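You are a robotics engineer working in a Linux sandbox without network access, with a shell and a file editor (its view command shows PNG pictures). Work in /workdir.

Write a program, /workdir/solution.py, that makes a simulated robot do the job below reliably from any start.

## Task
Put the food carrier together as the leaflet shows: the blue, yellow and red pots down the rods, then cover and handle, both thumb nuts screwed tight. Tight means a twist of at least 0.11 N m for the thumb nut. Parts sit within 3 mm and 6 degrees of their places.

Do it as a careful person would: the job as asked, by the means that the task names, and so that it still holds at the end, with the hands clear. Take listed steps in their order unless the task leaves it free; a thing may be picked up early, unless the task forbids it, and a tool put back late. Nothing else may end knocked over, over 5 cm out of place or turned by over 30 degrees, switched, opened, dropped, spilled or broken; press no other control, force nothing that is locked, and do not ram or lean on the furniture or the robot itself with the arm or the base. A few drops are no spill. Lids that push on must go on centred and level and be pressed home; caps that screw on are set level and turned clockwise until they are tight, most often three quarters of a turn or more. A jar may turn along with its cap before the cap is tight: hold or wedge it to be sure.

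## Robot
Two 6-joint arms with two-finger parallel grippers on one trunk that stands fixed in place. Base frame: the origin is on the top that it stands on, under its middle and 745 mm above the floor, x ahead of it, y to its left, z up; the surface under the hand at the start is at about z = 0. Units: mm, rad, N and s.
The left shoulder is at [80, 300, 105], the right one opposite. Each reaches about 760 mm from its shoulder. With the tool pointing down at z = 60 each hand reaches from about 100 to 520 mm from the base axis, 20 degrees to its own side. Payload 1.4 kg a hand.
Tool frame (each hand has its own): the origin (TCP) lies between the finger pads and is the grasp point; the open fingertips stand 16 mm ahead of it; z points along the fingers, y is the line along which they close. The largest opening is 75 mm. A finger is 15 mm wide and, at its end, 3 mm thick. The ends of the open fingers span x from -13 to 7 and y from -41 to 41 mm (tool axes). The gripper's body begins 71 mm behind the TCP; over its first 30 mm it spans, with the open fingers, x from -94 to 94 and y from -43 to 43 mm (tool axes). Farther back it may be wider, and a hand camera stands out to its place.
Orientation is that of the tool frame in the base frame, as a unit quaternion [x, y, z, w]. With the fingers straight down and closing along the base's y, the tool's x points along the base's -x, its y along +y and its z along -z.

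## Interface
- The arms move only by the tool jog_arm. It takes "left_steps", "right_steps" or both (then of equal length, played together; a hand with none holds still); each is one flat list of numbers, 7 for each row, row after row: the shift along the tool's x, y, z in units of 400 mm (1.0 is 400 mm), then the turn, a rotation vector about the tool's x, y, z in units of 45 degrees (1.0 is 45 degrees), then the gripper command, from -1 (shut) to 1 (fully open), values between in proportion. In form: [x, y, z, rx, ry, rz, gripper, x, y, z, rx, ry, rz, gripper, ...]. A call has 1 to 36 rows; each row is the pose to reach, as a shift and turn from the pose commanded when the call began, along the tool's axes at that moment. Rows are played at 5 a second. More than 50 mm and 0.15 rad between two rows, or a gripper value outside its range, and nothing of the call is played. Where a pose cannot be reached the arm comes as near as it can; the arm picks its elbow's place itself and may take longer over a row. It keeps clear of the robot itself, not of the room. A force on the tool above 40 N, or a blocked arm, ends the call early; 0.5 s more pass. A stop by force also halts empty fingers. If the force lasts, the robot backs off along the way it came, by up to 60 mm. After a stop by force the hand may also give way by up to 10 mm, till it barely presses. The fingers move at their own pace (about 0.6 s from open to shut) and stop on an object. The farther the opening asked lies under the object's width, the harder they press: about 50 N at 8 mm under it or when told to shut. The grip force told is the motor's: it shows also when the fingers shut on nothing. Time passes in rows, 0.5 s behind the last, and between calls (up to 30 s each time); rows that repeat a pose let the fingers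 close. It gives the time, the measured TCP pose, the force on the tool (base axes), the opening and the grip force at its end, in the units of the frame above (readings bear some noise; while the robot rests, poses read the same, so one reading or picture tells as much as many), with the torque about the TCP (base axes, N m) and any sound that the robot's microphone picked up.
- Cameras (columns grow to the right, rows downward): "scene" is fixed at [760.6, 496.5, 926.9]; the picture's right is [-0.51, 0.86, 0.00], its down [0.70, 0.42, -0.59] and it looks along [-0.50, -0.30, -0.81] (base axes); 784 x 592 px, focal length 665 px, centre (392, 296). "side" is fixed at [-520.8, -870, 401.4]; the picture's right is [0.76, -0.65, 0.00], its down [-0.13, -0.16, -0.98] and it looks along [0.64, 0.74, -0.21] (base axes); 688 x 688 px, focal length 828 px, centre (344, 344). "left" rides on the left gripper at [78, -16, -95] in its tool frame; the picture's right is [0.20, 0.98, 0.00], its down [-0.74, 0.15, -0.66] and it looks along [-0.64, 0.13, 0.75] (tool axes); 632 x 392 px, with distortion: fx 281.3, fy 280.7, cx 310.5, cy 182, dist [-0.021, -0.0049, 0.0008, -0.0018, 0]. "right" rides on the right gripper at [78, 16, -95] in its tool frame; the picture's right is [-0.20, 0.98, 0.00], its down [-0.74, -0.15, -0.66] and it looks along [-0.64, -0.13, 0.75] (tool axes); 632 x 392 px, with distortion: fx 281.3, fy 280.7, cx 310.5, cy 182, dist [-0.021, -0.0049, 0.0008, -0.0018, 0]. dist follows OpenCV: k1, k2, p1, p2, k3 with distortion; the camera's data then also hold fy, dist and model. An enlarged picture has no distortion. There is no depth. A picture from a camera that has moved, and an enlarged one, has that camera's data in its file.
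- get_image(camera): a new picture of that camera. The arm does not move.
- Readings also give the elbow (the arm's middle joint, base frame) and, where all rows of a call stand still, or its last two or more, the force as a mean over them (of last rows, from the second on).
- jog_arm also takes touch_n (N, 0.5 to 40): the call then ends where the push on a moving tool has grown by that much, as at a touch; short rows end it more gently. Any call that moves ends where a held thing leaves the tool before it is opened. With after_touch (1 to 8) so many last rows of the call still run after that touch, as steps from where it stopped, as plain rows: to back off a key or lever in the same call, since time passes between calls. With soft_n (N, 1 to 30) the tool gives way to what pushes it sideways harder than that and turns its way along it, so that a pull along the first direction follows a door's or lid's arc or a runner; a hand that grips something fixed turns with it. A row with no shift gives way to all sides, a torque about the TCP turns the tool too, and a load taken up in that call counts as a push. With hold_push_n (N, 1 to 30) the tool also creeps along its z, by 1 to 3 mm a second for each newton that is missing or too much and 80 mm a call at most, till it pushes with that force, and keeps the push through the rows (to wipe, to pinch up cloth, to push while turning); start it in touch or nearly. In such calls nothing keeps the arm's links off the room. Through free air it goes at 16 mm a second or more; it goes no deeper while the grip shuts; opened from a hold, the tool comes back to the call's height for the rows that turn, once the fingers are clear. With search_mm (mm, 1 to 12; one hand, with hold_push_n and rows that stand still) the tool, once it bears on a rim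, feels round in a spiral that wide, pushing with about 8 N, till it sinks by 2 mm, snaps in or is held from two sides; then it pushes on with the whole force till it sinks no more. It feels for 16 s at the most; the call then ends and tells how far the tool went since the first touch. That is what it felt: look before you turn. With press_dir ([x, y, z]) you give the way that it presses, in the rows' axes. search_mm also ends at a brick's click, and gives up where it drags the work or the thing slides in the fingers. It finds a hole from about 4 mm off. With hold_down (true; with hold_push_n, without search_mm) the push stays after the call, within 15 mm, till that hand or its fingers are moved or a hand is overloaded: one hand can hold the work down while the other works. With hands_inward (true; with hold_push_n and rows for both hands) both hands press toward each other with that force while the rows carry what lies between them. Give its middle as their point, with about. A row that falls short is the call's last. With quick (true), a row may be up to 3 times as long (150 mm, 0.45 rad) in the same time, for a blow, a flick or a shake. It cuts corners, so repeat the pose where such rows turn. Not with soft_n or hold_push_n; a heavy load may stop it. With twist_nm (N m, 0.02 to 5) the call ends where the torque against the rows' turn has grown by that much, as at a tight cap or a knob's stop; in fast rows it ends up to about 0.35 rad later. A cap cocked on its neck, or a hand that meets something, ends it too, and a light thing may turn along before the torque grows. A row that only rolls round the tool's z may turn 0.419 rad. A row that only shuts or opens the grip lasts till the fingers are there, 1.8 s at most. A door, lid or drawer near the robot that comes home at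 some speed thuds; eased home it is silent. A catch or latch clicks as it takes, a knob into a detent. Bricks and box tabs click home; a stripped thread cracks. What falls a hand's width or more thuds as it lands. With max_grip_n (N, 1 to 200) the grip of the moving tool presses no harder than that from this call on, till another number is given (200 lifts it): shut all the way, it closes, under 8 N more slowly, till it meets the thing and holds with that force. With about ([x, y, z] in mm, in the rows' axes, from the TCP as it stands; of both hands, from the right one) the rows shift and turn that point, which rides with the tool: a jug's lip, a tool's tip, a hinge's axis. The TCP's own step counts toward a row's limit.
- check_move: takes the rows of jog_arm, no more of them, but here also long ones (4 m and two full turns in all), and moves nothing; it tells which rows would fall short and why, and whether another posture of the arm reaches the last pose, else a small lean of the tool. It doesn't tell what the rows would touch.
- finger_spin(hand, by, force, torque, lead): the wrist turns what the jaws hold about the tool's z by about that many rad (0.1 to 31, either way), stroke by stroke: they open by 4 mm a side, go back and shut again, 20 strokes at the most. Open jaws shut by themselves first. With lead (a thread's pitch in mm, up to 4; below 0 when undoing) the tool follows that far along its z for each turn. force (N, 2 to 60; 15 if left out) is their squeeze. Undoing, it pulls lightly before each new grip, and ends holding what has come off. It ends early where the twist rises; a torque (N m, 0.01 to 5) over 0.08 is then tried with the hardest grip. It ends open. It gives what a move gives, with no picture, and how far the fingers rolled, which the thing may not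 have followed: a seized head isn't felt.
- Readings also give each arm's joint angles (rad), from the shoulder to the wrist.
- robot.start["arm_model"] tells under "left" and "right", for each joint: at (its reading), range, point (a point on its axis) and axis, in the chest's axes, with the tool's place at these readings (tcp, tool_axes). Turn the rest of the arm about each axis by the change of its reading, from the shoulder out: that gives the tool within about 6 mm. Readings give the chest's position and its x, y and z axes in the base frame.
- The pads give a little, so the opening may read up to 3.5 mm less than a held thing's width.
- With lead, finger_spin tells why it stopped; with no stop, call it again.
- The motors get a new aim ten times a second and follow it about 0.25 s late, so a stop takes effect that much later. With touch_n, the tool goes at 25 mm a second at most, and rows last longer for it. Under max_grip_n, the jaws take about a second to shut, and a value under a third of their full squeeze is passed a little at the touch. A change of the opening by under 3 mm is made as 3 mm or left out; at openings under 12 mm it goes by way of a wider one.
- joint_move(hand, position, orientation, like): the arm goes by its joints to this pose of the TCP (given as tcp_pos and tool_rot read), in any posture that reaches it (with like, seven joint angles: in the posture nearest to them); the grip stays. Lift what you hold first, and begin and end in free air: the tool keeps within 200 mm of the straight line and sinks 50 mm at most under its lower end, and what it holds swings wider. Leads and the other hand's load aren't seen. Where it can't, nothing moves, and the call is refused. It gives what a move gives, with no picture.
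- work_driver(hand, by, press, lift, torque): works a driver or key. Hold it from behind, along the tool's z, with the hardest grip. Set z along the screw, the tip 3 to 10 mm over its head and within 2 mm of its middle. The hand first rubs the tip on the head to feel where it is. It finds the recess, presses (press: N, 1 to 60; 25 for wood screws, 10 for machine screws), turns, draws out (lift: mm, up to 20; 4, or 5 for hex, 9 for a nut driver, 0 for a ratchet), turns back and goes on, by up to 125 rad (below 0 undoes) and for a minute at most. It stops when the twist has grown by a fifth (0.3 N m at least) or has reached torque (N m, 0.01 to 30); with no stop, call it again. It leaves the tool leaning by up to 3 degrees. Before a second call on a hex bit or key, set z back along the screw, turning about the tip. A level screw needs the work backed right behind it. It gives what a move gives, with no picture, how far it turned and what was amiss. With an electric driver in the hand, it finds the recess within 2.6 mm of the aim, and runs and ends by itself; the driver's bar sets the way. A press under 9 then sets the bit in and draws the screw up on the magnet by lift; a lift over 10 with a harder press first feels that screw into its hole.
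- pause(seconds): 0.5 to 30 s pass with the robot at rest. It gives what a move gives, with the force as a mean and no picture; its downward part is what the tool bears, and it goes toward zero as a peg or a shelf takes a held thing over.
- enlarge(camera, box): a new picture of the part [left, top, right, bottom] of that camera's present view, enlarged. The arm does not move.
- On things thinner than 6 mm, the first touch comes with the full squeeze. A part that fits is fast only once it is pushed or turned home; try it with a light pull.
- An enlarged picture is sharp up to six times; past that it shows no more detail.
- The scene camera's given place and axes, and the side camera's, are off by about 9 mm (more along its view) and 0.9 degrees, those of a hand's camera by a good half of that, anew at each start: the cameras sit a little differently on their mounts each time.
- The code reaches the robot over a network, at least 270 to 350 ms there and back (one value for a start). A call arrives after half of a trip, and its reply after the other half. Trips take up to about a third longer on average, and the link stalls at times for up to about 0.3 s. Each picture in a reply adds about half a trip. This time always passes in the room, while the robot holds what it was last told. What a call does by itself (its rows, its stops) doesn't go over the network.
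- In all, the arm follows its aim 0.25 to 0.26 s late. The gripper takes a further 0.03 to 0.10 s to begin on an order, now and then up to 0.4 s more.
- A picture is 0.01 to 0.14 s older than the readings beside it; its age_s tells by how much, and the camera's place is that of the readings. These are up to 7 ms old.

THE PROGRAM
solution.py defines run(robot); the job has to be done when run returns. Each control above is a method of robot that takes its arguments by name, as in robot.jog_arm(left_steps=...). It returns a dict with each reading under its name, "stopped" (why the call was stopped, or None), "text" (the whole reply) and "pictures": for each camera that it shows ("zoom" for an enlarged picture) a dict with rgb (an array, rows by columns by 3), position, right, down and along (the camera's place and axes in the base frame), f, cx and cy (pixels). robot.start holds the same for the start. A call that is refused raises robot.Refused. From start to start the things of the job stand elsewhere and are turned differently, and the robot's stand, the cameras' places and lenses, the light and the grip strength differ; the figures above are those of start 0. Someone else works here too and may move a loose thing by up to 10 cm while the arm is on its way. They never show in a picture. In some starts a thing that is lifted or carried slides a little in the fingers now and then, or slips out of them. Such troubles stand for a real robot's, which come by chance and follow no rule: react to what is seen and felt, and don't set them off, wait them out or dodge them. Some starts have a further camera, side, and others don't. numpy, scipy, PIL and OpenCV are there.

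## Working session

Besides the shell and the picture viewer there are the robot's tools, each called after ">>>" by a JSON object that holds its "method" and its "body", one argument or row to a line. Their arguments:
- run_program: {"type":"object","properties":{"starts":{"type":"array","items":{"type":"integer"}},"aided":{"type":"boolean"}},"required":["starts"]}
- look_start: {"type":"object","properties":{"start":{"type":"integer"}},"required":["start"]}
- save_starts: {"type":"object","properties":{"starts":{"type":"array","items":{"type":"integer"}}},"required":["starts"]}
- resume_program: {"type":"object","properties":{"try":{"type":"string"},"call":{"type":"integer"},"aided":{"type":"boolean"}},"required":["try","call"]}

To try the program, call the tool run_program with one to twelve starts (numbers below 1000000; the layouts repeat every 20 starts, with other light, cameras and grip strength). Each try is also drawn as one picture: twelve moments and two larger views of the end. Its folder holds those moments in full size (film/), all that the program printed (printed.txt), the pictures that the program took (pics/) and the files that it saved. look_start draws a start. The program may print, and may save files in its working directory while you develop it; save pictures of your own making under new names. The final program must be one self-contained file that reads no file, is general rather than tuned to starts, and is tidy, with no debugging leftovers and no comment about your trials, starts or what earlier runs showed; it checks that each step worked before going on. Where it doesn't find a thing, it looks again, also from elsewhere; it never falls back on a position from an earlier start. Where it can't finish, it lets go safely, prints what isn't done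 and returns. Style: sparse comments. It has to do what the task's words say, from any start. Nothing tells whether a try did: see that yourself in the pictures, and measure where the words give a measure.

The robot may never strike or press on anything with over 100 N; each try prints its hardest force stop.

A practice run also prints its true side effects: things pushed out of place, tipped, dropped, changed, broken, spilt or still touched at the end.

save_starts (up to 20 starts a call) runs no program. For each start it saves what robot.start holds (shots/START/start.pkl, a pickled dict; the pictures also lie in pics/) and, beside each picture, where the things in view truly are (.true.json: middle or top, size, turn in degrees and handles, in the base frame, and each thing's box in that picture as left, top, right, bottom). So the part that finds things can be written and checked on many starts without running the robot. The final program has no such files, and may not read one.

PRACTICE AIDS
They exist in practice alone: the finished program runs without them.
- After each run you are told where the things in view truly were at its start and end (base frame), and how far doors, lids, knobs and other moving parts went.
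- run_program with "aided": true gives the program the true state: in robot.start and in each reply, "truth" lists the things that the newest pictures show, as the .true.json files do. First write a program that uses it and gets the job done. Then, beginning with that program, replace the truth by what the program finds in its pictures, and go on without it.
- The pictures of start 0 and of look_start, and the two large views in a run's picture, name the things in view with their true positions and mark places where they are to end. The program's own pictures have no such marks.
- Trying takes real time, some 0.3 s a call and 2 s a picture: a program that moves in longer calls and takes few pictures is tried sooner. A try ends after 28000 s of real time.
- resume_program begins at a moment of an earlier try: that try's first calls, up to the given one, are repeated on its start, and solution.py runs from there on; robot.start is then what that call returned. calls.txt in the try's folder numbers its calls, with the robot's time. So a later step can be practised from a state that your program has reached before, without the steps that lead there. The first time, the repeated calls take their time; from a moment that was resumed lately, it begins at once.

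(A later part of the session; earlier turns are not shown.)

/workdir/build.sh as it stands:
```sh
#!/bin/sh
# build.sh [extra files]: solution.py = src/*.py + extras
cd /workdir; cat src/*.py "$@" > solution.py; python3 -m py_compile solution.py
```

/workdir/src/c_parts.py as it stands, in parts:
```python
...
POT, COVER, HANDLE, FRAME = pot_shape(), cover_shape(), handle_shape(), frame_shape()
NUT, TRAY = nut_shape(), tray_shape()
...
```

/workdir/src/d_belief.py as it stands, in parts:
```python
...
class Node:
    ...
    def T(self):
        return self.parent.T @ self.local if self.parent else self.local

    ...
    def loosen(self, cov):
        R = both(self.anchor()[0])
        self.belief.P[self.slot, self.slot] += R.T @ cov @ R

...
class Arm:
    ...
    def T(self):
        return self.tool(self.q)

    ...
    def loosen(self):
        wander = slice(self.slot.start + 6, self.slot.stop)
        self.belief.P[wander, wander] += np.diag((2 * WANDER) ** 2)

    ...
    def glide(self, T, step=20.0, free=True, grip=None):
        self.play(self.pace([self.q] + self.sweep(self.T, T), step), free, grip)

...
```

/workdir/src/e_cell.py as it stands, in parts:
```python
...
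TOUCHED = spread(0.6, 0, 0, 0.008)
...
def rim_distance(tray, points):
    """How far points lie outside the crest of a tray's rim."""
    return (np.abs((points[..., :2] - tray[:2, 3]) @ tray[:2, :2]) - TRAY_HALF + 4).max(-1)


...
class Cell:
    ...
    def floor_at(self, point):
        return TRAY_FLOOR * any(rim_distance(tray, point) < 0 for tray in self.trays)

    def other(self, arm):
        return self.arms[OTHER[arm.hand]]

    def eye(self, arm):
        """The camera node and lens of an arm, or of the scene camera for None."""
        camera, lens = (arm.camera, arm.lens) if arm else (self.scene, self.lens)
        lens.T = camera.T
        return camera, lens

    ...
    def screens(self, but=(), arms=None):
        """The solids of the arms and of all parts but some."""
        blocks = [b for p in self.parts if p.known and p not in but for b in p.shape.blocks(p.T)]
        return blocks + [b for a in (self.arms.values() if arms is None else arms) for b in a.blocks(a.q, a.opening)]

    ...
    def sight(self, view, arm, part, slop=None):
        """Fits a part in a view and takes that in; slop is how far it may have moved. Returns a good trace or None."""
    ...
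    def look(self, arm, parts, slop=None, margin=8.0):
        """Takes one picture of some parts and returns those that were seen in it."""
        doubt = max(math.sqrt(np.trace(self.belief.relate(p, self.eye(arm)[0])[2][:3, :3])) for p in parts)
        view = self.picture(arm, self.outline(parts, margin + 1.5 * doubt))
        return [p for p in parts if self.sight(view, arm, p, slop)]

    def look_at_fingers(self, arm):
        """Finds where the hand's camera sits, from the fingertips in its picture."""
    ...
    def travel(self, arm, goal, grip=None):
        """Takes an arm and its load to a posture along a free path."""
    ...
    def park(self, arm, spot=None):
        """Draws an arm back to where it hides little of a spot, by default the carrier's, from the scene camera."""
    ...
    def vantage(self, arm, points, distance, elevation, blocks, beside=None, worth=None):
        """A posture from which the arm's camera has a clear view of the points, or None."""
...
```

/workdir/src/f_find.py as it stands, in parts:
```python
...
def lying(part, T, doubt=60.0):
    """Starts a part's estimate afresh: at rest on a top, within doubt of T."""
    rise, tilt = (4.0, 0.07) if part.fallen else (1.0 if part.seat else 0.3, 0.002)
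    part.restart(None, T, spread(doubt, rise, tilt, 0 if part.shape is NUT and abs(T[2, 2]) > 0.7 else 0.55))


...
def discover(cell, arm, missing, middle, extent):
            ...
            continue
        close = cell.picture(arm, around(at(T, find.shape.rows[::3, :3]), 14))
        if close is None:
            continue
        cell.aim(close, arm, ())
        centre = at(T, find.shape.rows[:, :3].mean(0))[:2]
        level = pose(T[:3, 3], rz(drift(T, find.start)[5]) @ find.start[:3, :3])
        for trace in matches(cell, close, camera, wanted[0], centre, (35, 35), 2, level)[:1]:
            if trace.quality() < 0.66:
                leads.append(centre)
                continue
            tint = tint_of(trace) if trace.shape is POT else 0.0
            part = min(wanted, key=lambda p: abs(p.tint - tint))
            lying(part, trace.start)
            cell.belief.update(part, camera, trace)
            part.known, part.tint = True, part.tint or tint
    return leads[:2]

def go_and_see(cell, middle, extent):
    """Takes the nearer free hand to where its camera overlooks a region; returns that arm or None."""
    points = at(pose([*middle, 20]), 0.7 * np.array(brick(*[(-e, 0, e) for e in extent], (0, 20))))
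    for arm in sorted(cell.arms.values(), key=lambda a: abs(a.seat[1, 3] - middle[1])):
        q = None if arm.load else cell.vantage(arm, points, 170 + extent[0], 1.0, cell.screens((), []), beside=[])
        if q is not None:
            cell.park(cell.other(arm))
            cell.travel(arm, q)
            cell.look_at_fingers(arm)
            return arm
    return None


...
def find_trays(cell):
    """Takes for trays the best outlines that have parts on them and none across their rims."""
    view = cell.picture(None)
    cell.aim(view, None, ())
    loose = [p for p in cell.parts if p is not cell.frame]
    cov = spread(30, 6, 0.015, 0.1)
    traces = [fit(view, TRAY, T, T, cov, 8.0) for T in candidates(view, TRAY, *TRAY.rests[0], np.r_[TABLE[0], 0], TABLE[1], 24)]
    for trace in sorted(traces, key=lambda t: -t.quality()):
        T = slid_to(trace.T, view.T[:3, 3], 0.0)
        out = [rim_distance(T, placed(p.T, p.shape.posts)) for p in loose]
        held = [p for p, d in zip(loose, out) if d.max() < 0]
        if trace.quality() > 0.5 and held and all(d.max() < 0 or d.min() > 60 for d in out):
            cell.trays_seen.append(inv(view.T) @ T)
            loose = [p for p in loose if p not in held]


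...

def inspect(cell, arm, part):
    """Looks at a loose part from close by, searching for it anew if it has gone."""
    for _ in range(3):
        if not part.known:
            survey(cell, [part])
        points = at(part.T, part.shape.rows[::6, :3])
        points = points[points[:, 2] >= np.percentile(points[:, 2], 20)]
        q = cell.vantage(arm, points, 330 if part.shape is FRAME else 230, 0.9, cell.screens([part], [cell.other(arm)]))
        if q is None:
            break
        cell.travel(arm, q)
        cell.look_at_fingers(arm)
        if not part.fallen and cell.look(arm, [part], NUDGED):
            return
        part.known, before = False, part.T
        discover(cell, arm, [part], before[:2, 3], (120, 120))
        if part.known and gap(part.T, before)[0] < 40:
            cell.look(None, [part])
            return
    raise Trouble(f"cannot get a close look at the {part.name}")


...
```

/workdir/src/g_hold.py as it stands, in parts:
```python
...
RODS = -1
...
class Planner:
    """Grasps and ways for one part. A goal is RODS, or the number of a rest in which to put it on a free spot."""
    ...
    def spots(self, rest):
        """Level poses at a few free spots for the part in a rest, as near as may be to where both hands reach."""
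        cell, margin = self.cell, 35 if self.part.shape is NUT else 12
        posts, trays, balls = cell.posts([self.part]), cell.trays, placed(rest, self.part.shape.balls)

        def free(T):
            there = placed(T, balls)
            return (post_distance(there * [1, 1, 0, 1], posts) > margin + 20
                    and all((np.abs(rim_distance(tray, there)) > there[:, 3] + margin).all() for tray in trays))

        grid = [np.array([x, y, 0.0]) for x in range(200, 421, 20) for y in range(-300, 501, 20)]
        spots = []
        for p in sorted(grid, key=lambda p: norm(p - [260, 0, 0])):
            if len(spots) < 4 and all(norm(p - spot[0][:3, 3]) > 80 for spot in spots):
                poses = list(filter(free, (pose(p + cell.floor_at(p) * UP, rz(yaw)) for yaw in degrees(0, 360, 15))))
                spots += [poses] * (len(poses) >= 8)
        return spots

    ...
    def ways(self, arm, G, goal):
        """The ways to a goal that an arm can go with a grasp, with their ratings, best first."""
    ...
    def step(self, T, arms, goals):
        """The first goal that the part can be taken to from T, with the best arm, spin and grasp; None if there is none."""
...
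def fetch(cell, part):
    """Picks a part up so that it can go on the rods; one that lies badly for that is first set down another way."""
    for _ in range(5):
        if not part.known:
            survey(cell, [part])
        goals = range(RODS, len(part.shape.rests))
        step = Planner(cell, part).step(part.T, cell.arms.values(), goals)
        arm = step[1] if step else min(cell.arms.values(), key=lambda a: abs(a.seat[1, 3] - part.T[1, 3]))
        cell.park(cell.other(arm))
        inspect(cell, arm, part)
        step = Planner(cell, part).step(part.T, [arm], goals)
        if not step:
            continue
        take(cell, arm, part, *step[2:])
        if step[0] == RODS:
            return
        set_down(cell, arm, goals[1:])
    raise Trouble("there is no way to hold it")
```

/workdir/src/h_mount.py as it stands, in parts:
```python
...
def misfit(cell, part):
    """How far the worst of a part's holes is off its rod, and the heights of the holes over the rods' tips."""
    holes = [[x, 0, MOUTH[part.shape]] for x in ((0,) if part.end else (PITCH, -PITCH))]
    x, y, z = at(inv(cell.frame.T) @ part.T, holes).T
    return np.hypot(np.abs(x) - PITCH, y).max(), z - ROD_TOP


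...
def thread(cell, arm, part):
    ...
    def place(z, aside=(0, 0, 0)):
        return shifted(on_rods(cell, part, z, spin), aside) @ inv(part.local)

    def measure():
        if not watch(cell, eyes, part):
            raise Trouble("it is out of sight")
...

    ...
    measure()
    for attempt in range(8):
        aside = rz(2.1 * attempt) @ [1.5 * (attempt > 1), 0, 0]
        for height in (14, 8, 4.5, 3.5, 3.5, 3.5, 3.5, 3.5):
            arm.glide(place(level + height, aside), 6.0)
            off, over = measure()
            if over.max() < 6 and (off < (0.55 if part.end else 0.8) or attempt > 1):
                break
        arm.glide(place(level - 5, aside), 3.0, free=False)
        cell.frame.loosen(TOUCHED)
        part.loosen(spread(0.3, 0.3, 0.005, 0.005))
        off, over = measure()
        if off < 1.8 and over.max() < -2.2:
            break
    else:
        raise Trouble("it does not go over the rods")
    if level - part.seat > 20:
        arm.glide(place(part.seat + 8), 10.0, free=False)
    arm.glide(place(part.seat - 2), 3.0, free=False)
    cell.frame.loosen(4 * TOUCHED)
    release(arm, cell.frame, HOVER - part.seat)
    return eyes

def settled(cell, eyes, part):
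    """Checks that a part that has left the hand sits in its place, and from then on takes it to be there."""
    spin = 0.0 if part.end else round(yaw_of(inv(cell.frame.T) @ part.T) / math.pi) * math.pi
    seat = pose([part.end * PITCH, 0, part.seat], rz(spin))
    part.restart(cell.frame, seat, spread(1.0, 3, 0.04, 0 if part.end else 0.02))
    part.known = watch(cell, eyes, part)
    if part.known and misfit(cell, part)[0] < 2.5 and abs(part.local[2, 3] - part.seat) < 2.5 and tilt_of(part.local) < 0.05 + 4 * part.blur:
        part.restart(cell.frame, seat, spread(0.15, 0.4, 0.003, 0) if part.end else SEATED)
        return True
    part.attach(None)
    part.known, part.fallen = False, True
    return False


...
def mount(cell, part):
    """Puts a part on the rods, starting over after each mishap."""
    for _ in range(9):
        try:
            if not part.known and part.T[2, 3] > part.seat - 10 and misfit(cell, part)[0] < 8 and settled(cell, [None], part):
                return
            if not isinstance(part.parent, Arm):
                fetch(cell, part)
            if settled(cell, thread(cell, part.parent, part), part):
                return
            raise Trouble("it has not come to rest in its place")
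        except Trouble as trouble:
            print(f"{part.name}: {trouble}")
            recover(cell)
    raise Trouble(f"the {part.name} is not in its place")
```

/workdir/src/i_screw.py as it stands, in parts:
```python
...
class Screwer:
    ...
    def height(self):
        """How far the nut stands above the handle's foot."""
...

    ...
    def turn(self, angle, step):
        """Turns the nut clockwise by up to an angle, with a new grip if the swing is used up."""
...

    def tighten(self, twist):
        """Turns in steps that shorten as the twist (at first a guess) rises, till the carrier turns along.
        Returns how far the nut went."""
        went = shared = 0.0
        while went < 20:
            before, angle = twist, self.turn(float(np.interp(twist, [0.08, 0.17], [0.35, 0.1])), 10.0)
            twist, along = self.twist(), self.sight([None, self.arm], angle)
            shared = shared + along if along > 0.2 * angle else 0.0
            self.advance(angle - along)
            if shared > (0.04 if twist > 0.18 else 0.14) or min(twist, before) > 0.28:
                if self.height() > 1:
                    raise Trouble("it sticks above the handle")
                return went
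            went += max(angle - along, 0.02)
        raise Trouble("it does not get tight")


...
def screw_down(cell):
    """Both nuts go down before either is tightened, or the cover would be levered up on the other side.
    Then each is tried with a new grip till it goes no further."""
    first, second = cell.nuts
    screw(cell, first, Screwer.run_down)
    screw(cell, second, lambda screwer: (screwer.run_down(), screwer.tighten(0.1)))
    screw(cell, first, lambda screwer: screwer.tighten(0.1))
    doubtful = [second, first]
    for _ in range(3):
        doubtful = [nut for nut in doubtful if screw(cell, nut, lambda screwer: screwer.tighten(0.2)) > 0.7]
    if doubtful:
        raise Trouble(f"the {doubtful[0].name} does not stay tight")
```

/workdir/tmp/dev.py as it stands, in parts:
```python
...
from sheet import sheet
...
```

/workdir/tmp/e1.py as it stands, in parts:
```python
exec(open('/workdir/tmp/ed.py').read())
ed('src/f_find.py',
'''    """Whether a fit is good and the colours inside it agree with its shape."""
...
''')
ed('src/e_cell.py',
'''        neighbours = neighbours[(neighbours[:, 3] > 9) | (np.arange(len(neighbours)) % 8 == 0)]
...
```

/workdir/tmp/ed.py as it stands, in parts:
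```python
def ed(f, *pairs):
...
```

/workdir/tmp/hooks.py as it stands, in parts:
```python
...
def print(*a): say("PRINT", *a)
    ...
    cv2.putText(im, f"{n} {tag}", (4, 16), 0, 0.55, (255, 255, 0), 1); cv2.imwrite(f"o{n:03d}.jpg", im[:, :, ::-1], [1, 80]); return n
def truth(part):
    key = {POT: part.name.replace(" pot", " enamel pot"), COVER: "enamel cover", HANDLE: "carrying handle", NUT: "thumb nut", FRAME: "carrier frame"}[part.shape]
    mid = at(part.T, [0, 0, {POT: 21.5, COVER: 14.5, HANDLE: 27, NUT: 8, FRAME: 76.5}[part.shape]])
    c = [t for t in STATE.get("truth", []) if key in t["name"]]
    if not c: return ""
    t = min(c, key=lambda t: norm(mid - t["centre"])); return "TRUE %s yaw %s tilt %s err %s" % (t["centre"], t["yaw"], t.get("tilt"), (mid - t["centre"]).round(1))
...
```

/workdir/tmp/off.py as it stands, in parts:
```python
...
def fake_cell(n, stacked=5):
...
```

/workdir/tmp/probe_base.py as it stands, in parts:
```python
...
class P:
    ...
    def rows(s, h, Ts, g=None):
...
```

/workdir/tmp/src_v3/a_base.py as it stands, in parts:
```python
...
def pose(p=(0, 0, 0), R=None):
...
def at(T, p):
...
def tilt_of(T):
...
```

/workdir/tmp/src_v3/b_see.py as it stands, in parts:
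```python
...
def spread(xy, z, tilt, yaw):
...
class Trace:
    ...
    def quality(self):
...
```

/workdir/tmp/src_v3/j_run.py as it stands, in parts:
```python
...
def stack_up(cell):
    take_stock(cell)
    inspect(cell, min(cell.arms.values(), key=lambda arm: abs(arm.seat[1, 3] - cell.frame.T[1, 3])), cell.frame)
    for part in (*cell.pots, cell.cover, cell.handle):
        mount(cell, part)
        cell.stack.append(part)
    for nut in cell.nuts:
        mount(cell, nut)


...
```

```bash
cd /workdir && for r in 028 029 030; do for d in runs/${r}_start*; do echo "$d: $(awk '/TRAYS/{on=1} on&&/ matches /{printf "%s:%s ",$2,$4} on&&/LOOSEN frame/{printf "%s:LF ",$2} /held thing left/&&/PRINT/{printf "DROP(%s) ",$4}' $d/log.txt | cut -c1-230)"; done; done | grep -v ': $'; grep -c miss runs/030_start*/log.txt | tr '\n' ' '
```

```text
runs/028_start11: c196:cover c198:cover c199:cover c430:LF c478:LF 
runs/028_start3: DROP(yellow) c94:yellow c95:yellow c98:yellow c99:yellow c245:cover c246:cover c256:cover c257:cover c299:LF DROP(second) c409:second c410:second c412:second c413:second c416:second c417:second c440:second c441:second c465:second 
runs/028_start4: c161:LF c326:LF 
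runs/028_start5: c205:LF c208:LF c273:LF c294:LF c319:LF c361:LF 
runs/028_start7: c238:LF c391:LF 
runs/028_start8: c183:cover c184:cover c361:LF c365:LF c373:LF 
runs/028_start9: c218:LF c294:LF c362:LF c364:LF 
runs/029_start0: DROP(yellow) c84:yellow c85:yellow c88:yellow c89:yellow c500:LF c642:LF 
runs/029_start1: DROP(second) c312:second c313:second c316:second c317:second c320:second c321:second c322:second c324:second c325:second c326:second c327:second c330:second c331:second c334:second c335:second c336:second c340:second c341:second c
runs/029_start10: c457:LF c629:LF c673:LF c690:LF c716:LF c718:LF c768:LF c785:cover c786:cover c787:cover c788:cover c791:cover c792:cover c795:cover c796:cover c799:cover c802:cover c806:cover c810:cover c813:cover c817:cover c820:cover c824:cove
runs/029_start14: DROP(cover:) c202:cover c203:cover c206:cover c207:cover c272:LF c284:LF c341:LF c399:LF c642:LF c652:LF c692:LF c696:LF c712:LF 
runs/029_start15: c240:LF c244:LF c472:LF c658:LF c687:LF c717:LF c728:LF c736:LF c748:cover c749:cover c750:cover c753:cover c754:cover c757:cover c758:cover c761:cover c764:cover c765:cover c768:cover c771:cover c775:cover c778:cover c782:cover c
runs/029_start16: c190:cover c191:cover DROP(second) c369:second c370:second c373:second c374:second c394:second c395:second c418:second c419:second c441:second c442:second c466:second c467:second c736:LF c749:LF c754:LF c756:LF c818:LF c820:LF c83
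runs/029_start17: c17:LF c368:LF c382:LF c396:second c397:second c704:LF c708:LF c745:LF c759:LF c765:LF c769:LF c771:LF 
runs/029_start18: c615:LF c622:LF c638:LF c672:LF DROP(first) c691:LF c697:cover c698:cover c701:cover c702:cover c705:cover c708:cover c711:cover c715:cover c719:cover c722:cover c726:cover c729:cover c733:cover c737:cover c741:cover c745:cover c7
runs/029_start19: c166:cover c167:cover c543:LF c627:LF c676:LF c824:LF 
runs/029_start2: c36:LF c207:LF c468:LF c573:LF c592:LF c594:LF c612:LF c728:LF 
runs/029_start5: c170:LF c173:LF c253:LF c254:LF c363:LF c682:LF c691:LF c707:LF c780:LF 
runs/030_start0: DROP(blue) c34:blue c35:blue c38:blue c39:blue DROP(red) c150:red c151:red c154:red c155:red DROP(handle:) c268:handle c269:handle c272:handle c273:handle c872:LF 
runs/030_start1: c511:LF c832:LF c849:LF c849:LF 
runs/030_start10: c421:LF c1025:LF 
runs/030_start13: c352:LF c386:LF c633:LF c636:LF c642:LF c681:LF c800:LF c815:LF 
runs/030_start14: c93:LF c217:LF c303:LF c665:LF c776:LF 
runs/030_start15: c144:frame c145:frame 
runs/030_start16: DROP(cover:) c173:cover c174:cover c177:cover c178:cover c197:cover c198:cover c749:LF c767:LF 
runs/030_start17: c17:LF c607:LF c610:LF c722:LF c722:LF c922:LF c940:LF 
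runs/030_start18: c772:LF c782:LF c888:LF 
runs/030_start19: c176:cover c177:cover c392:LF c525:LF c675:LF c700:LF 
runs/030_start3: c130:LF c183:cover c184:cover c186:cover c188:cover c190:cover c193:cover c194:cover c198:cover c199:cover c203:cover c206:cover c210:cover c214:cover c218:cover c222:cover c225:cover c229:cover c232:cover c236:cover c240:cover c2
runs/030_start5: c98:LF c162:LF c730:LF c758:LF c776:LF c779:LF c862:LF c931:LF c942:LF c1013:LF 
runs/030_start0/log.txt:54 runs/030_start1/log.txt:35 runs/030_start10/log.txt:54 runs/030_start13/log.txt:95 runs/030_start14/log.txt:49 runs/030_start15/log.txt:1 runs/030_start16/log.txt:31 runs/030_start17/log.txt:54 runs/030_start18/log.txt:103 runs/030_start19/log.txt:53 runs/030_start3/log.txt:25 runs/030_start5/log.txt:54 
```

```bash
cd /workdir && for d in runs/030_start*; do echo "$d: $(awk '/ misfit /{n++} /SETTLED/{printf "%s:%d ",$4,n; n=0}' $d/log.txt)"; done; grep -h "held " runs/030_start*/log.txt | grep -v thing | awk '{$1="";$2="";print}' | tr -d '[]' | awk '{m=0; for(i=3;i<=5;i++) if($i*$i>9) m=1; for(i=6;i<=8;i++) if($i*$i>16) m=1; if(m) print}'
```

```text
runs/030_start0: blue:7 yellow:7 red:9 cover:6 handle:6 first:14 second:11 
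runs/030_start1: blue:6 yellow:7 red:7 cover:8 handle:9 first:14 second:6 
runs/030_start10: blue:9 yellow:8 red:8 cover:9 handle:9 first:10 second:11 
runs/030_start13: blue:9 yellow:9 red:7 cover:7 handle:7 first:6 second:9 
runs/030_start14: blue:6 yellow:9 red:6 cover:6 handle:7 first:6 second:11 
runs/030_start15: blue:25 
runs/030_start16: blue:8 yellow:7 red:6 cover:6 handle:7 first:7 second:6 
runs/030_start17: blue:9 yellow:11 red:8 cover:9 handle:10 first:7 second:11 
runs/030_start18: blue:26 yellow:17 red:9 cover:11 handle:6 first:11 second:9 
runs/030_start19: blue:11 yellow:6 red:7 cover:6 handle:11 first:5 second:11 
runs/030_start3: blue:6 yellow:7 red:8 
runs/030_start5: blue:11 yellow:11 red:7 cover:7 handle:6 first:13 second:9 
  held 25.0  3.8 -0.5 -0.7 -0.5 0.4 0.1
  held 16.8 -1.6 -0.6 4.3 -1.2 -0.8 0.1
```

```bash
cd /workdir && awk '/TAKE blue/{on=1} on&&/see blue pot (left|right)/{p=$0; sub(/.*\(/,"",p)} on&&/see frame/{f=$0; sub(/.*\(/,"",f)} on&&/misfit|STEP/{print $2,$3,$4,$5,$6,$7,"|",p,"|",f} /SETTLED blue/{exit}' runs/030_start18/log.txt | cut -c1-150; grep "STEP blue" runs/030_start18/log.txt
```

```text
c39 misfit 0.84 [46.48 45.91]  | 378.6 125.0 172.6 yaw -72.8 tilt 0.4) | 379.5 124.6 -0.1 yaw 106.9 tilt 0.1)
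c43 misfit 6.42 [15.51 15.27]  | 383.0 124.6 141.0 yaw -70.8 tilt 0.3) | 379.5 124.4 -0.1 yaw 106.9 tilt 0.1)
c47 misfit 2.80 [7.98 7.12]  | 380.9 122.1 133.4 yaw -74.9 tilt 0.4) | 380.2 123.5 -0.1 yaw 106.8 tilt 0.1)
c51 misfit 1.03 [4.45 3.82]  | 381.2 122.1 129.9 yaw -73.3 tilt 0.3) | 380.7 122.9 -0.1 yaw 106.7 tilt 0.1)
c55 misfit 2.13 [3.9 3.38]  | 382.8 122.4 129.3 yaw -73.3 tilt 0.4) | 380.7 122.8 -0.1 yaw 106.7 tilt 0.1)
c59 misfit 0.70 [2.81 2.96]  | 380.4 122.0 128.5 yaw -73.5 tilt 0.1) | 380.8 122.6 -0.1 yaw 106.7 tilt 0.1)
c63 misfit 2.19 [-3.89 -4.37]  | 382.7 121.8 121.5 yaw -73.3 tilt 0.3) | 380.9 122.1 -0.1 yaw 106.4 tilt 0.1)
c67 misfit 1.44 [15. 15.01]  | 382.2 122.4 140.7 yaw -73.6 tilt 0.2) | 380.9 122.2 -0.1 yaw 106.5 tilt 0.1)
c71 misfit 1.70 [6.93 6.82]  | 382.2 121.8 132.6 yaw -73.5 tilt 0.1) | 380.7 122.3 -0.1 yaw 106.5 tilt 0.1)
c75 misfit 2.44 [5.04 4.79]  | 382.9 121.8 130.6 yaw -73.7 tilt 0.3) | 380.7 122.4 -0.1 yaw 106.5 tilt 0.1)
c79 misfit 2.25 [3.82 3.29]  | 382.6 121.4 129.2 yaw -73.5 tilt 0.3) | 380.7 122.3 -0.1 yaw 106.5 tilt 0.1)
c83 misfit 0.77 [3.09 3.34]  | 379.7 122.4 128.9 yaw -73.7 tilt 0.2) | 380.6 122.3 -0.1 yaw 106.5 tilt 0.1)
c87 misfit 1.90 [-2.81 -3.54]  | 382.1 121.2 122.5 yaw -73.4 tilt 0.4) | 380.5 122.2 -0.1 yaw 106.5 tilt 0.1)
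c91 misfit 1.52 [16.06 15.72]  | 380.7 120.7 141.5 yaw -73.6 tilt 0.2) | 380.5 122.3 -0.1 yaw 106.8 tilt 0.1)
c95 misfit 2.63 [7.32 6.83]  | 381.1 119.9 132.7 yaw -73.2 tilt 0.2) | 380.3 122.5 -0.1 yaw 106.8 tilt 0.1)
c99 misfit 2.36 [5.38 5.03]  | 381.3 120.2 130.9 yaw -73.2 tilt 0.3) | 380.3 122.5 -0.1 yaw 106.8 tilt 0.1)
c103 misfit 1.83 [-2.64 -3.13]  | 380.7 120.5 122.7 yaw -73.2 tilt 0.3) | 380.3 122.4 -0.1 yaw 106.6 tilt 0.1)
c107 misfit 2.35 [13.41 12.98]  | 382.4 122.6 138.8 yaw -73.2 tilt 0.2) | 380.4 122.4 -0.1 yaw 106.8 tilt 0.1)
c111 misfit 3.05 [8.67 9. ] | 382.9 121.5 134.5 yaw -72.9 tilt 0.2) | 380.3 122.4 -0.1 yaw 106.9 tilt 0.1)
c115 misfit 2.93 [4.73 4.31]  | 382.9 121.5 130.2 yaw -73.1 tilt 0.2) | 380.4 122.4 -0.1 yaw 107.0 tilt 0.1)
c119 misfit 1.92 [-5.01 -5.03]  | 381.8 122.2 120.6 yaw -73.1 tilt 0.2) | 380.5 122.4 -0.1 yaw 106.7 tilt 0.1)
c123 misfit 1.16 [15.16 14.88]  | 381.2 122.9 140.7 yaw -73.2 tilt 0.3) | 380.5 122.3 -0.1 yaw 106.9 tilt 0.1)
c127 misfit 1.42 [7.47 7.43]  | 380.4 123.7 133.1 yaw -73.2 tilt 0.1) | 380.3 122.5 -0.1 yaw 107.0 tilt 0.1)
c131 misfit 1.92 [4.57 4.46]  | 381.2 123.8 130.2 yaw -72.8 tilt 0.4) | 380.3 122.6 -0.1 yaw 107.0 tilt 0.1)
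c135 misfit 1.22 [-5.2 -5.47]  | 380.7 123.5 120.3 yaw -73.1 tilt 0.3) | 380.5 122.7 -0.1 yaw 106.6 tilt 0.1)
c141 misfit 0.36 [-118.86 -119.51]  | 381.0 122.2 6.5 yaw -73.1 tilt 0.3) | 380.9 122.7 -0.1 yaw 106.8 tilt 0.1)
   34 c20 STEP blue pot (317.3 -140.3 5.0 yaw 0.3 tilt 0.0) [-1, 0] -1 left pitch 40 0.2s
   40 c23 STEP blue pot (317.2 -142.8 6.0 yaw 0.2 tilt 0.0) [-1, 0] -1 left pitch 40 0.1s
```

```bash
cd /workdir && cat tmp/off.py tmp/ed.py; ls tmp shots | tr '\n' ' '; cat tmp/t6.py
```

```text
import glob
exec("".join(open(f).read() for f in sorted(glob.glob('/workdir/src/*.py')))); exec(open('/workdir/tmp/dev.py').read())
class Fake:
    Refused=ValueError
    def __init__(s,n): s.start=pickle.load(open(f'/workdir/shots/{n}/start.pkl','rb'))
def truths(n):
    out={}
    for cam in ('scene','side','left','right'):
        try: tr=json.load(open(f'/workdir/shots/{n}/pics/000_{cam}.true.json'))
        except FileNotFoundError: continue
        for t in (tr if isinstance(tr,list) else tr['things']): out[t['name'],tuple(t['centre'])]=t
    return list(out.values())
def fake_cell(n, stacked=5):
    cell=Cell(Fake(n)); tr=truths(n)
    def get(name,z,k=0):
        t=[t for t in tr if t['name']==name][k]; return pose([*t['centre'][:2],z],rz(math.radians(t['yaw'])))
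    cell.frame.local=get('carrier frame',0); cell.frame.known=True
    for k,(p,nm) in enumerate(zip([*cell.pots,cell.cover,cell.handle],['blue enamel pot','yellow enamel pot','red enamel pot','enamel cover','carrying handle'])):
        if k<3: p.seat=6+40*k
        p.known=True
        if k<stacked: p.restart(cell.frame,pose([0,0,p.seat]),SEATED); cell.stack.append(p)
        else: p.local=get(nm,5)
    for k,p in enumerate(cell.nuts): p.local=pose(get('thumb nut',5,k)[:3,3]); p.known=True
    cell.trays_seen=[inv(cell.scene.T)@get(nm,0)@pose(R=rz(math.pi/2)) for nm in ('cover tray','pot tray')]
    cell.far_edge=495
    return cell
def loadview(path):
    pic=json.load(open(path.replace('.png','.json'))); pic['rgb']=cv2.imread(path)[:,:,::-1].copy(); return View(pic)
def loadcp(path):
    SH=dict(POT=POT, COVER=COVER, HANDLE=HANDLE, FRAME=FRAME, NUT=NUT)
    class Up(pickle.Unpickler):
        def persistent_load(self, k): return None if k == "robot" else globals()[k[6:]] if k.startswith("class ") else SH[k]
    return Up(open(path, "rb")).load()[0]
np.set_printoptions(precision=2, suppress=True, linewidth=200)
def ed(f, *pairs):
    s = open('/workdir/' + f).read()
    for a, b in zip(pairs[::2], pairs[1::2]):
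        assert s.count(a) == 1, (f, s.count(a), a[:70])
        s = s.replace(a, b)
    open('/workdir/' + f, 'w').write(s)
shots: 0 1 10 11 12 13 14 15 16 17 18 19 2 3 4 5 6 7 8 9  tmp: a.png along.py armerr.py b.png brief.sh cal_007_start13.pkl cal_007_start36.pkl cal_007_start8.pkl dead.py det.py det2.py det3.py dev.py dry.py e1.py ed.py errfit.py errfit2.py errfit3.py exp.py fing.py fitkin.py fric.py fric2.py fric3.py geo.py geo_cover.png geo_frame.png geo_handle.png geo_nut.png geo_pot.png hooks.py m.py mont.py mounts.pkl noise.py nutplan.py nutset.pkl nutset.py o1.txt o2.txt o_cover.txt o_frame.txt o_handle.txt o_nut.txt o_pot.txt off.py p1.py p2.py p3.py p4.py p5.py p6.py par.json probe_base.py prof.py reach.py rect.py scenes0.png scenes12.png scenes16.png scenes4.png scenes8.png shapes_par.py sheet.py src_v1 src_v2 src_v3 t1.py t2.py t3.py t4.py t5.py t6.py t7.py t8.py t9.py t_cand.py t_flip.py t_nut.py t_nut2.py t_old.py t_rest.py t_tray.py turns.py vis.py vis_old.py exec(open('/workdir/tmp/off.py').read())
import time,sys
class Mock:
    Refused=ValueError
    def __init__(s,cell):
        s.cell=cell; s.T={h:a.command.copy() for h,a in cell.arms.items()}; s.g={h:a.opening for h,a in cell.arms.items()}; s.calls=0; s.t=0; s.turned={1:0,-1:0}; s.tw=0
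    def reply(s):
        r=dict(stopped=None,text='')
        for h in s.T:
            r[h+'_tcp_pos']=s.T[h][:3,3]; r[h+'_tool_rot']=Rotation.from_matrix(s.T[h][:3,:3]).as_quat(); r[h+'_finger_gap']=s.g[h]; r[h+'_torque']=[0,0,s.tw]; r[h+'_wrist_force']=[0,0,0]
        return r
    def pause(s,seconds): return s.reply()
    def jog_arm(s,**k):
        (key,rows),=k.items(); h=key.split('_')[0]; rows=np.reshape(rows,(-1,7)); s.calls+=1; s.t+=0.2*len(rows)+0.9
        A=s.T[h]; s.T[h]=A@pose(rows[-1,:3]*400,turn(rows[-1,3:6]*math.pi/4)); s.g[h]=max((rows[-1,6]+1)*37.5,24.3)
        s.tw=0.05
        if s.g[h]<25:
            end=1 if (inv(s.cell.frame.T)@s.T[h])[0,3]>0 else -1
            hd=lambda T: math.atan2(-T[0,1],T[1,1]); s.turned[end]+=wrap(hd(A)-hd(s.T[h]))
            s.tw=0.05+np.clip((s.turned[end]-5.6*6.28)/2.4*0.22,0,0.22)
        return s.reply()
for n in sys.argv[1:]:
    cell=loadcp(f'/workdir/runs/029_start{n}/cp_second.pkl'); m=Mock(cell); cell.robot=m
    for a in cell.arms.values(): a.robot=m
    looks=[0]
    def look(self,eyes,angle=0): looks[0]+=1; m.t+=1.5; return angle*(m.tw>0.26)
    Screwer.sight=look
    init=Screwer.__dict__.get('_i',Screwer.__init__); Screwer._i=init
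    def ini(self,*a): t=time.time(); init(self,*a); print(' screwer',self.nut.name,self.arm.hand,round(math.degrees(self.pitch)),np.degrees(self.swing[[0,-1]]).round(),'%.1fs'%(time.time()-t),'calls',m.calls,'t',round(m.t))
    Screwer.__init__=ini
    try: screw_down(cell)
    except Trouble as e: print('FAIL',e)
    print(n,'frame',cell.frame.T[:2,3],math.degrees(yaw_of(cell.frame.T)),'calls',m.calls,'looks',looks,'t',m.t,m.turned)
```

```bash
cd /workdir && cp -r src tmp/src_v4 && cat > tmp/e2.py <<'E'
exec(open('/workdir/tmp/ed.py').read())
ed('src/e_cell.py',
'''    def eye(self, arm):''','''    def by_nearness(self, y):
        return sorted(self.arms.values(), key=lambda arm: abs(arm.seat[1, 3] - y))

    def eye(self, arm):''')
ed('src/f_find.py',
'''    rise, tilt = (4.0, 0.07) if part.fallen else (1.0 if part.seat else 0.3, 0.002)
''','''    rise, tilt = (4.0, 0.07 if part.end else 0.12) if part.fallen else (1.0 if part.seat else 0.3, 0.002)
''',
'''            if trace.quality() < 0.66:
''','''            if trace.quality() < 0.66 or trace.surprise > 7:
''',
'''    for arm in sorted(cell.arms.values(), key=lambda a: abs(a.seat[1, 3] - middle[1])):
''','''    for arm in cell.by_nearness(middle[1]):
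''',
'''        held = [p for p, d in zip(loose, out) if d.max() < 0]
        if trace.quality() > 0.5 and held and all(d.max() < 0 or d.min() > 60 for d in out):
''','''        held = [p for p, d in zip(loose, out) if d.max() < 12]
        if trace.quality() > 0.5 and held and all(d.max() < 12 or d.min() > 60 for d in out):
''',
'''def inspect(cell, arm, part):''','''def look_from_near(cell, arm, part):
    """Takes an arm to where its camera has a part in view; False if there is no such place."""
    cell.park(cell.other(arm))
    points = at(part.T, part.shape.rows[::6, :3])
    points = points[points[:, 2] >= np.percentile(points[:, 2], 20)]
    q = cell.vantage(arm, points, 330 if part.shape is FRAME else 230, 0.9, cell.screens([part], [cell.other(arm)]))
    if q is not None:
        cell.travel(arm, q)
        cell.look_at_fingers(arm)
    return q is not None


def inspect(cell, arm, part):''',
'''        points = at(part.T, part.shape.rows[::6, :3])
        points = points[points[:, 2] >= np.percentile(points[:, 2], 20)]
        q = cell.vantage(arm, points, 330 if part.shape is FRAME else 230, 0.9, cell.screens([part], [cell.other(arm)]))
        if q is None:
            break
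        cell.travel(arm, q)
        cell.look_at_fingers(arm)
        if not part.fallen''','''        if not look_from_near(cell, arm, part):
            break
        if not part.fallen''',
'''            cell.look(None, [part])
            return
''','''            cell.look(None, [part])
            return
        part.fallen |= not part.known and part is not cell.frame
''')
ed('src/g_hold.py',
'''        cell, margin = self.cell, 35 if self.part.shape is NUT else 12
''','''        cell, margin = self.cell, 55 if self.part.shape is NUT else 32
''',
'''posts) > margin + 20
                    and all((np.abs(rim_distance(tray, there)) > there[:, 3] + margin).all() for tray in trays))''',
'''posts) > margin
                    and all((np.abs(rim_distance(tray, there)) > there[:, 3] + 32).all() for tray in trays))''',
'''        arm = step[1] if step else min(cell.arms.values(), key=lambda a: abs(a.seat[1, 3] - part.T[1, 3]))
        cell.park(cell.other(arm))
''','''        arm = step[1] if step else cell.by_nearness(part.T[1, 3])[0]
''')
ed('src/h_mount.py',
'''        arm.glide(place(level - 5, aside), 3.0, free=False)
        cell.frame.loosen(TOUCHED)
        part.loosen(spread(0.3, 0.3, 0.005, 0.005))
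        off, over = measure()
        if off < 1.8 and over.max() < -2.2:
            break
''','''        for depth in (5, 8):
            arm.glide(place(level - depth, aside), 3.0, free=False)
            cell.frame.loosen(TOUCHED)
            part.loosen(spread(0.3, 0.3, 0.005, 0.005))
            off, over = measure()
            if not -2.2 < over.max() < -1:
                break
        if off < (2 if part.end else 3) and over.max() < -2.2:
            break
''',
'''    if part.known and misfit(cell, part)[0] < 2.5 and abs(part.local[2, 3] - part.seat) < 2.5 and tilt_of(part.local) < 0.05 + 4 * part.blur:
''','''    level = abs(part.local[2, 3] - part.seat) < 2.5 and tilt_of(part.local) < 0.05 + 4 * part.blur
    if part.known and level and misfit(cell, part)[0] < 4:
''',
'''            if not part.known and part.T[2, 3] > part.seat - 10 and misfit(cell, part)[0] < 8 and settled(cell, [None], part):
                return
''','''            if not isinstance(part.parent, Arm) and part.T[2, 3] > part.seat - 10 and misfit(cell, part)[0] < 8:
                part.known, arm = True, cell.by_nearness(part.T[1, 3])[0]
                if settled(cell, [None, arm] if look_from_near(cell, arm, part) else [None], part):
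                    return
''')
ed('src/i_screw.py',
'''    def tighten(self, twist):
        """Turns in steps that shorten as the twist (at first a guess) rises, till the carrier turns along.
        Returns how far the nut went."""
        went = shared = 0.0
        while went < 20:
            before, angle = twist, self.turn(float(np.interp(twist, [0.08, 0.17], [0.35, 0.1])), 10.0)
            twist, along = self.twist(), self.sight([None, self.arm], angle)
''','''    def tighten(self, expected):
        """Turns in steps that shorten as the expected twist rises, till the carrier turns along.
        Returns how far the nut went."""
        went = shared = twist = 0.0
        while went < 20:
            stride = np.interp(expected, [0.08, 0.17], [0.35 if self.height() > 0 else 0.21, 0.1])
            before, angle = twist, self.turn(float(stride), 10.0)
            twist, along = self.twist(), self.sight([None, self.arm], angle)
            expected = max(twist, 0.85 * expected)
''',
'''screwer.tighten(0.2))''','''screwer.tighten(0.25))''')
ed('src/j_run.py',
'''min(cell.arms.values(), key=lambda arm: abs(arm.seat[1, 3] - cell.frame.T[1, 3]))''','''cell.by_nearness(cell.frame.T[1, 3])[0]''')
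ed('tmp/hooks.py','''def truth(part):
''','''def truth(part):
    if part.shape not in (POT, COVER, HANDLE, NUT, FRAME): return ""
''')
E
python3 tmp/e2.py && cat > tmp/t10.py <<'E'
exec(open('/workdir/tmp/off.py').read())
for n in range(20):
    out=[]
    for stacked,get in ((3,lambda c:c.cover),(0,lambda c:c.pots[0]),(5,lambda c:c.nuts[0]),(4,lambda c:c.handle)):
        cell=fake_cell(n,stacked); part=get(cell); goals=range(RODS,len(part.shape.rests))
        pl=Planner(cell,part); step=pl.step(part.T,cell.arms.values(),goals)
        s='%s %s'%(part.name[:5],step and (step[0],step[1].hand[0]))
        if step and step[0]!=RODS:
            opts=[w for _,w in pl.ways(step[1],step[3],0)[:12]]
            ok=[w for w in opts if pl.step(pose([*w[1][:2,3],cell.floor_at(w[1][:3,3])],w[1][:3,:3]),cell.arms.values(),[RODS])]
            s+=' %d/%d %s'%(len(ok),len(opts),ok and ok[0][1][:2,3])
        out.append(s)
    print(n,cell.frame.T[:2,3],' | '.join(out),flush=True)
E
time python3 tmp/t10.py; python3 tmp/t6.py 0 5
```

```text
0 [389.  76.] cover (-1, 'r') | pot (-1, 'l') | first (-1, 'l') | handl (-1, 'l')
1 [389. 165.] cover (-1, 'l') | pot (-1, 'l') | first (-1, 'r') | handl (-1, 'l')
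2 [389. 120.] cover (-1, 'r') | pot (-1, 'l') | first (-1, 'r') | handl (-1, 'l')
3 [400. 175.] cover (0, 'r') 12/12 [260.  40.] | pot (-1, 'l') | first (-1, 'l') | handl (-1, 'l')
4 [394. 165.] cover (-1, 'l') | pot (-1, 'l') | first (-1, 'r') | handl (-1, 'l')
5 [385. 116.] cover (-1, 'r') | pot (-1, 'l') | first (-1, 'l') | handl (-1, 'l')
6 [367.  98.] cover (-1, 'r') | pot (-1, 'r') | first (-1, 'l') | handl (-1, 'l')
7 [376. 119.] cover (-1, 'r') | pot (-1, 'r') | first (-1, 'r') | handl (-1, 'l')
8 [375.  75.] cover (-1, 'r') | pot (-1, 'r') | first (-1, 'r') | handl (-1, 'l')
9 [391.  64.] cover (-1, 'r') | pot (-1, 'l') | first (-1, 'r') | handl (-1, 'l')
10 [390.  73.] cover (-1, 'r') | pot (-1, 'l') | first (-1, 'r') | handl (-1, 'l')
11 [396. 168.] cover (0, 'r') 12/12 [260.  40.] | pot (-1, 'l') | first (-1, 'l') | handl (-1, 'l')
12 [377. 164.] cover (0, 'r') 12/12 [260.  40.] | pot (-1, 'r') | first (-1, 'r') | handl (-1, 'l')
13 [368. 158.] cover (0, 'r') 12/12 [260.  40.] | pot (-1, 'l') | first (-1, 'r') | handl (-1, 'l')
14 [392. 142.] cover (0, 'r') 12/12 [260.  40.] | pot (-1, 'r') | first (-1, 'r') | handl (-1, 'l')
15 [382.  63.] cover (-1, 'r') | pot (-1, 'l') | first (-1, 'r') | handl (-1, 'l')
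16 [387. 164.] cover (0, 'r') 12/12 [260.  40.] | pot (-1, 'l') | first (-1, 'r') | handl (-1, 'l')
17 [395. 165.] cover (0, 'r') 12/12 [260.  40.] | pot (-1, 'r') | first (-1, 'l') | handl (-1, 'l')
18 [376. 121.] cover (-1, 'r') | pot (-1, 'l') | first (-1, 'r') | handl (-1, 'l')
19 [378. 155.] cover (0, 'r') 12/12 [260.  40.] | pot (-1, 'r') | first (-1, 'l') | handl (-1, 'l')
 screwer first thumb nut left 30 [ 34. -96.] 0.3s calls 0 t 2
 screwer second thumb nut right 50 [105.  25.] 0.3s calls 33 t 230
 screwer first thumb nut left 30 [ 34. -96.] 0.3s calls 117 t 694
 screwer second thumb nut right 50 [105.  25.] 0.3s calls 153 t 871
 screwer first thumb nut left 30 [ 34. -96.] 0.4s calls 160 t 901
0 frame [390.    74.01] 127.09842490845935 calls 167 looks [114] t 929.4999999999992 {1: 37.62076252576039, -1: 37.62162097081707}
 screwer first thumb nut left 25 [ 21. -14.] 0.2s calls 0 t 2
 screwer second thumb nut left 35 [ 27. -93.] 0.4s calls 110 t 456
 screwer first thumb nut left 25 [ 21. -14.] 0.2s calls 176 t 859
 screwer second thumb nut left 35 [ 27. -93.] 0.4s calls 221 t 1070
 screwer first thumb nut left 25 [ 21. -14.] 0.2s calls 227 t 1094
5 frame [389.44 113.1 ] 9.137335199948371 calls 233 looks [153] t 1113.8000000000004 {1: 37.57259386919496, -1: 37.60914530637176}
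real	0m47.640s
user	0m47.150s
sys	0m0.210s
```

```bash
cd /workdir && ./build.sh tmp/hooks.py
```

```text
(no output)
```

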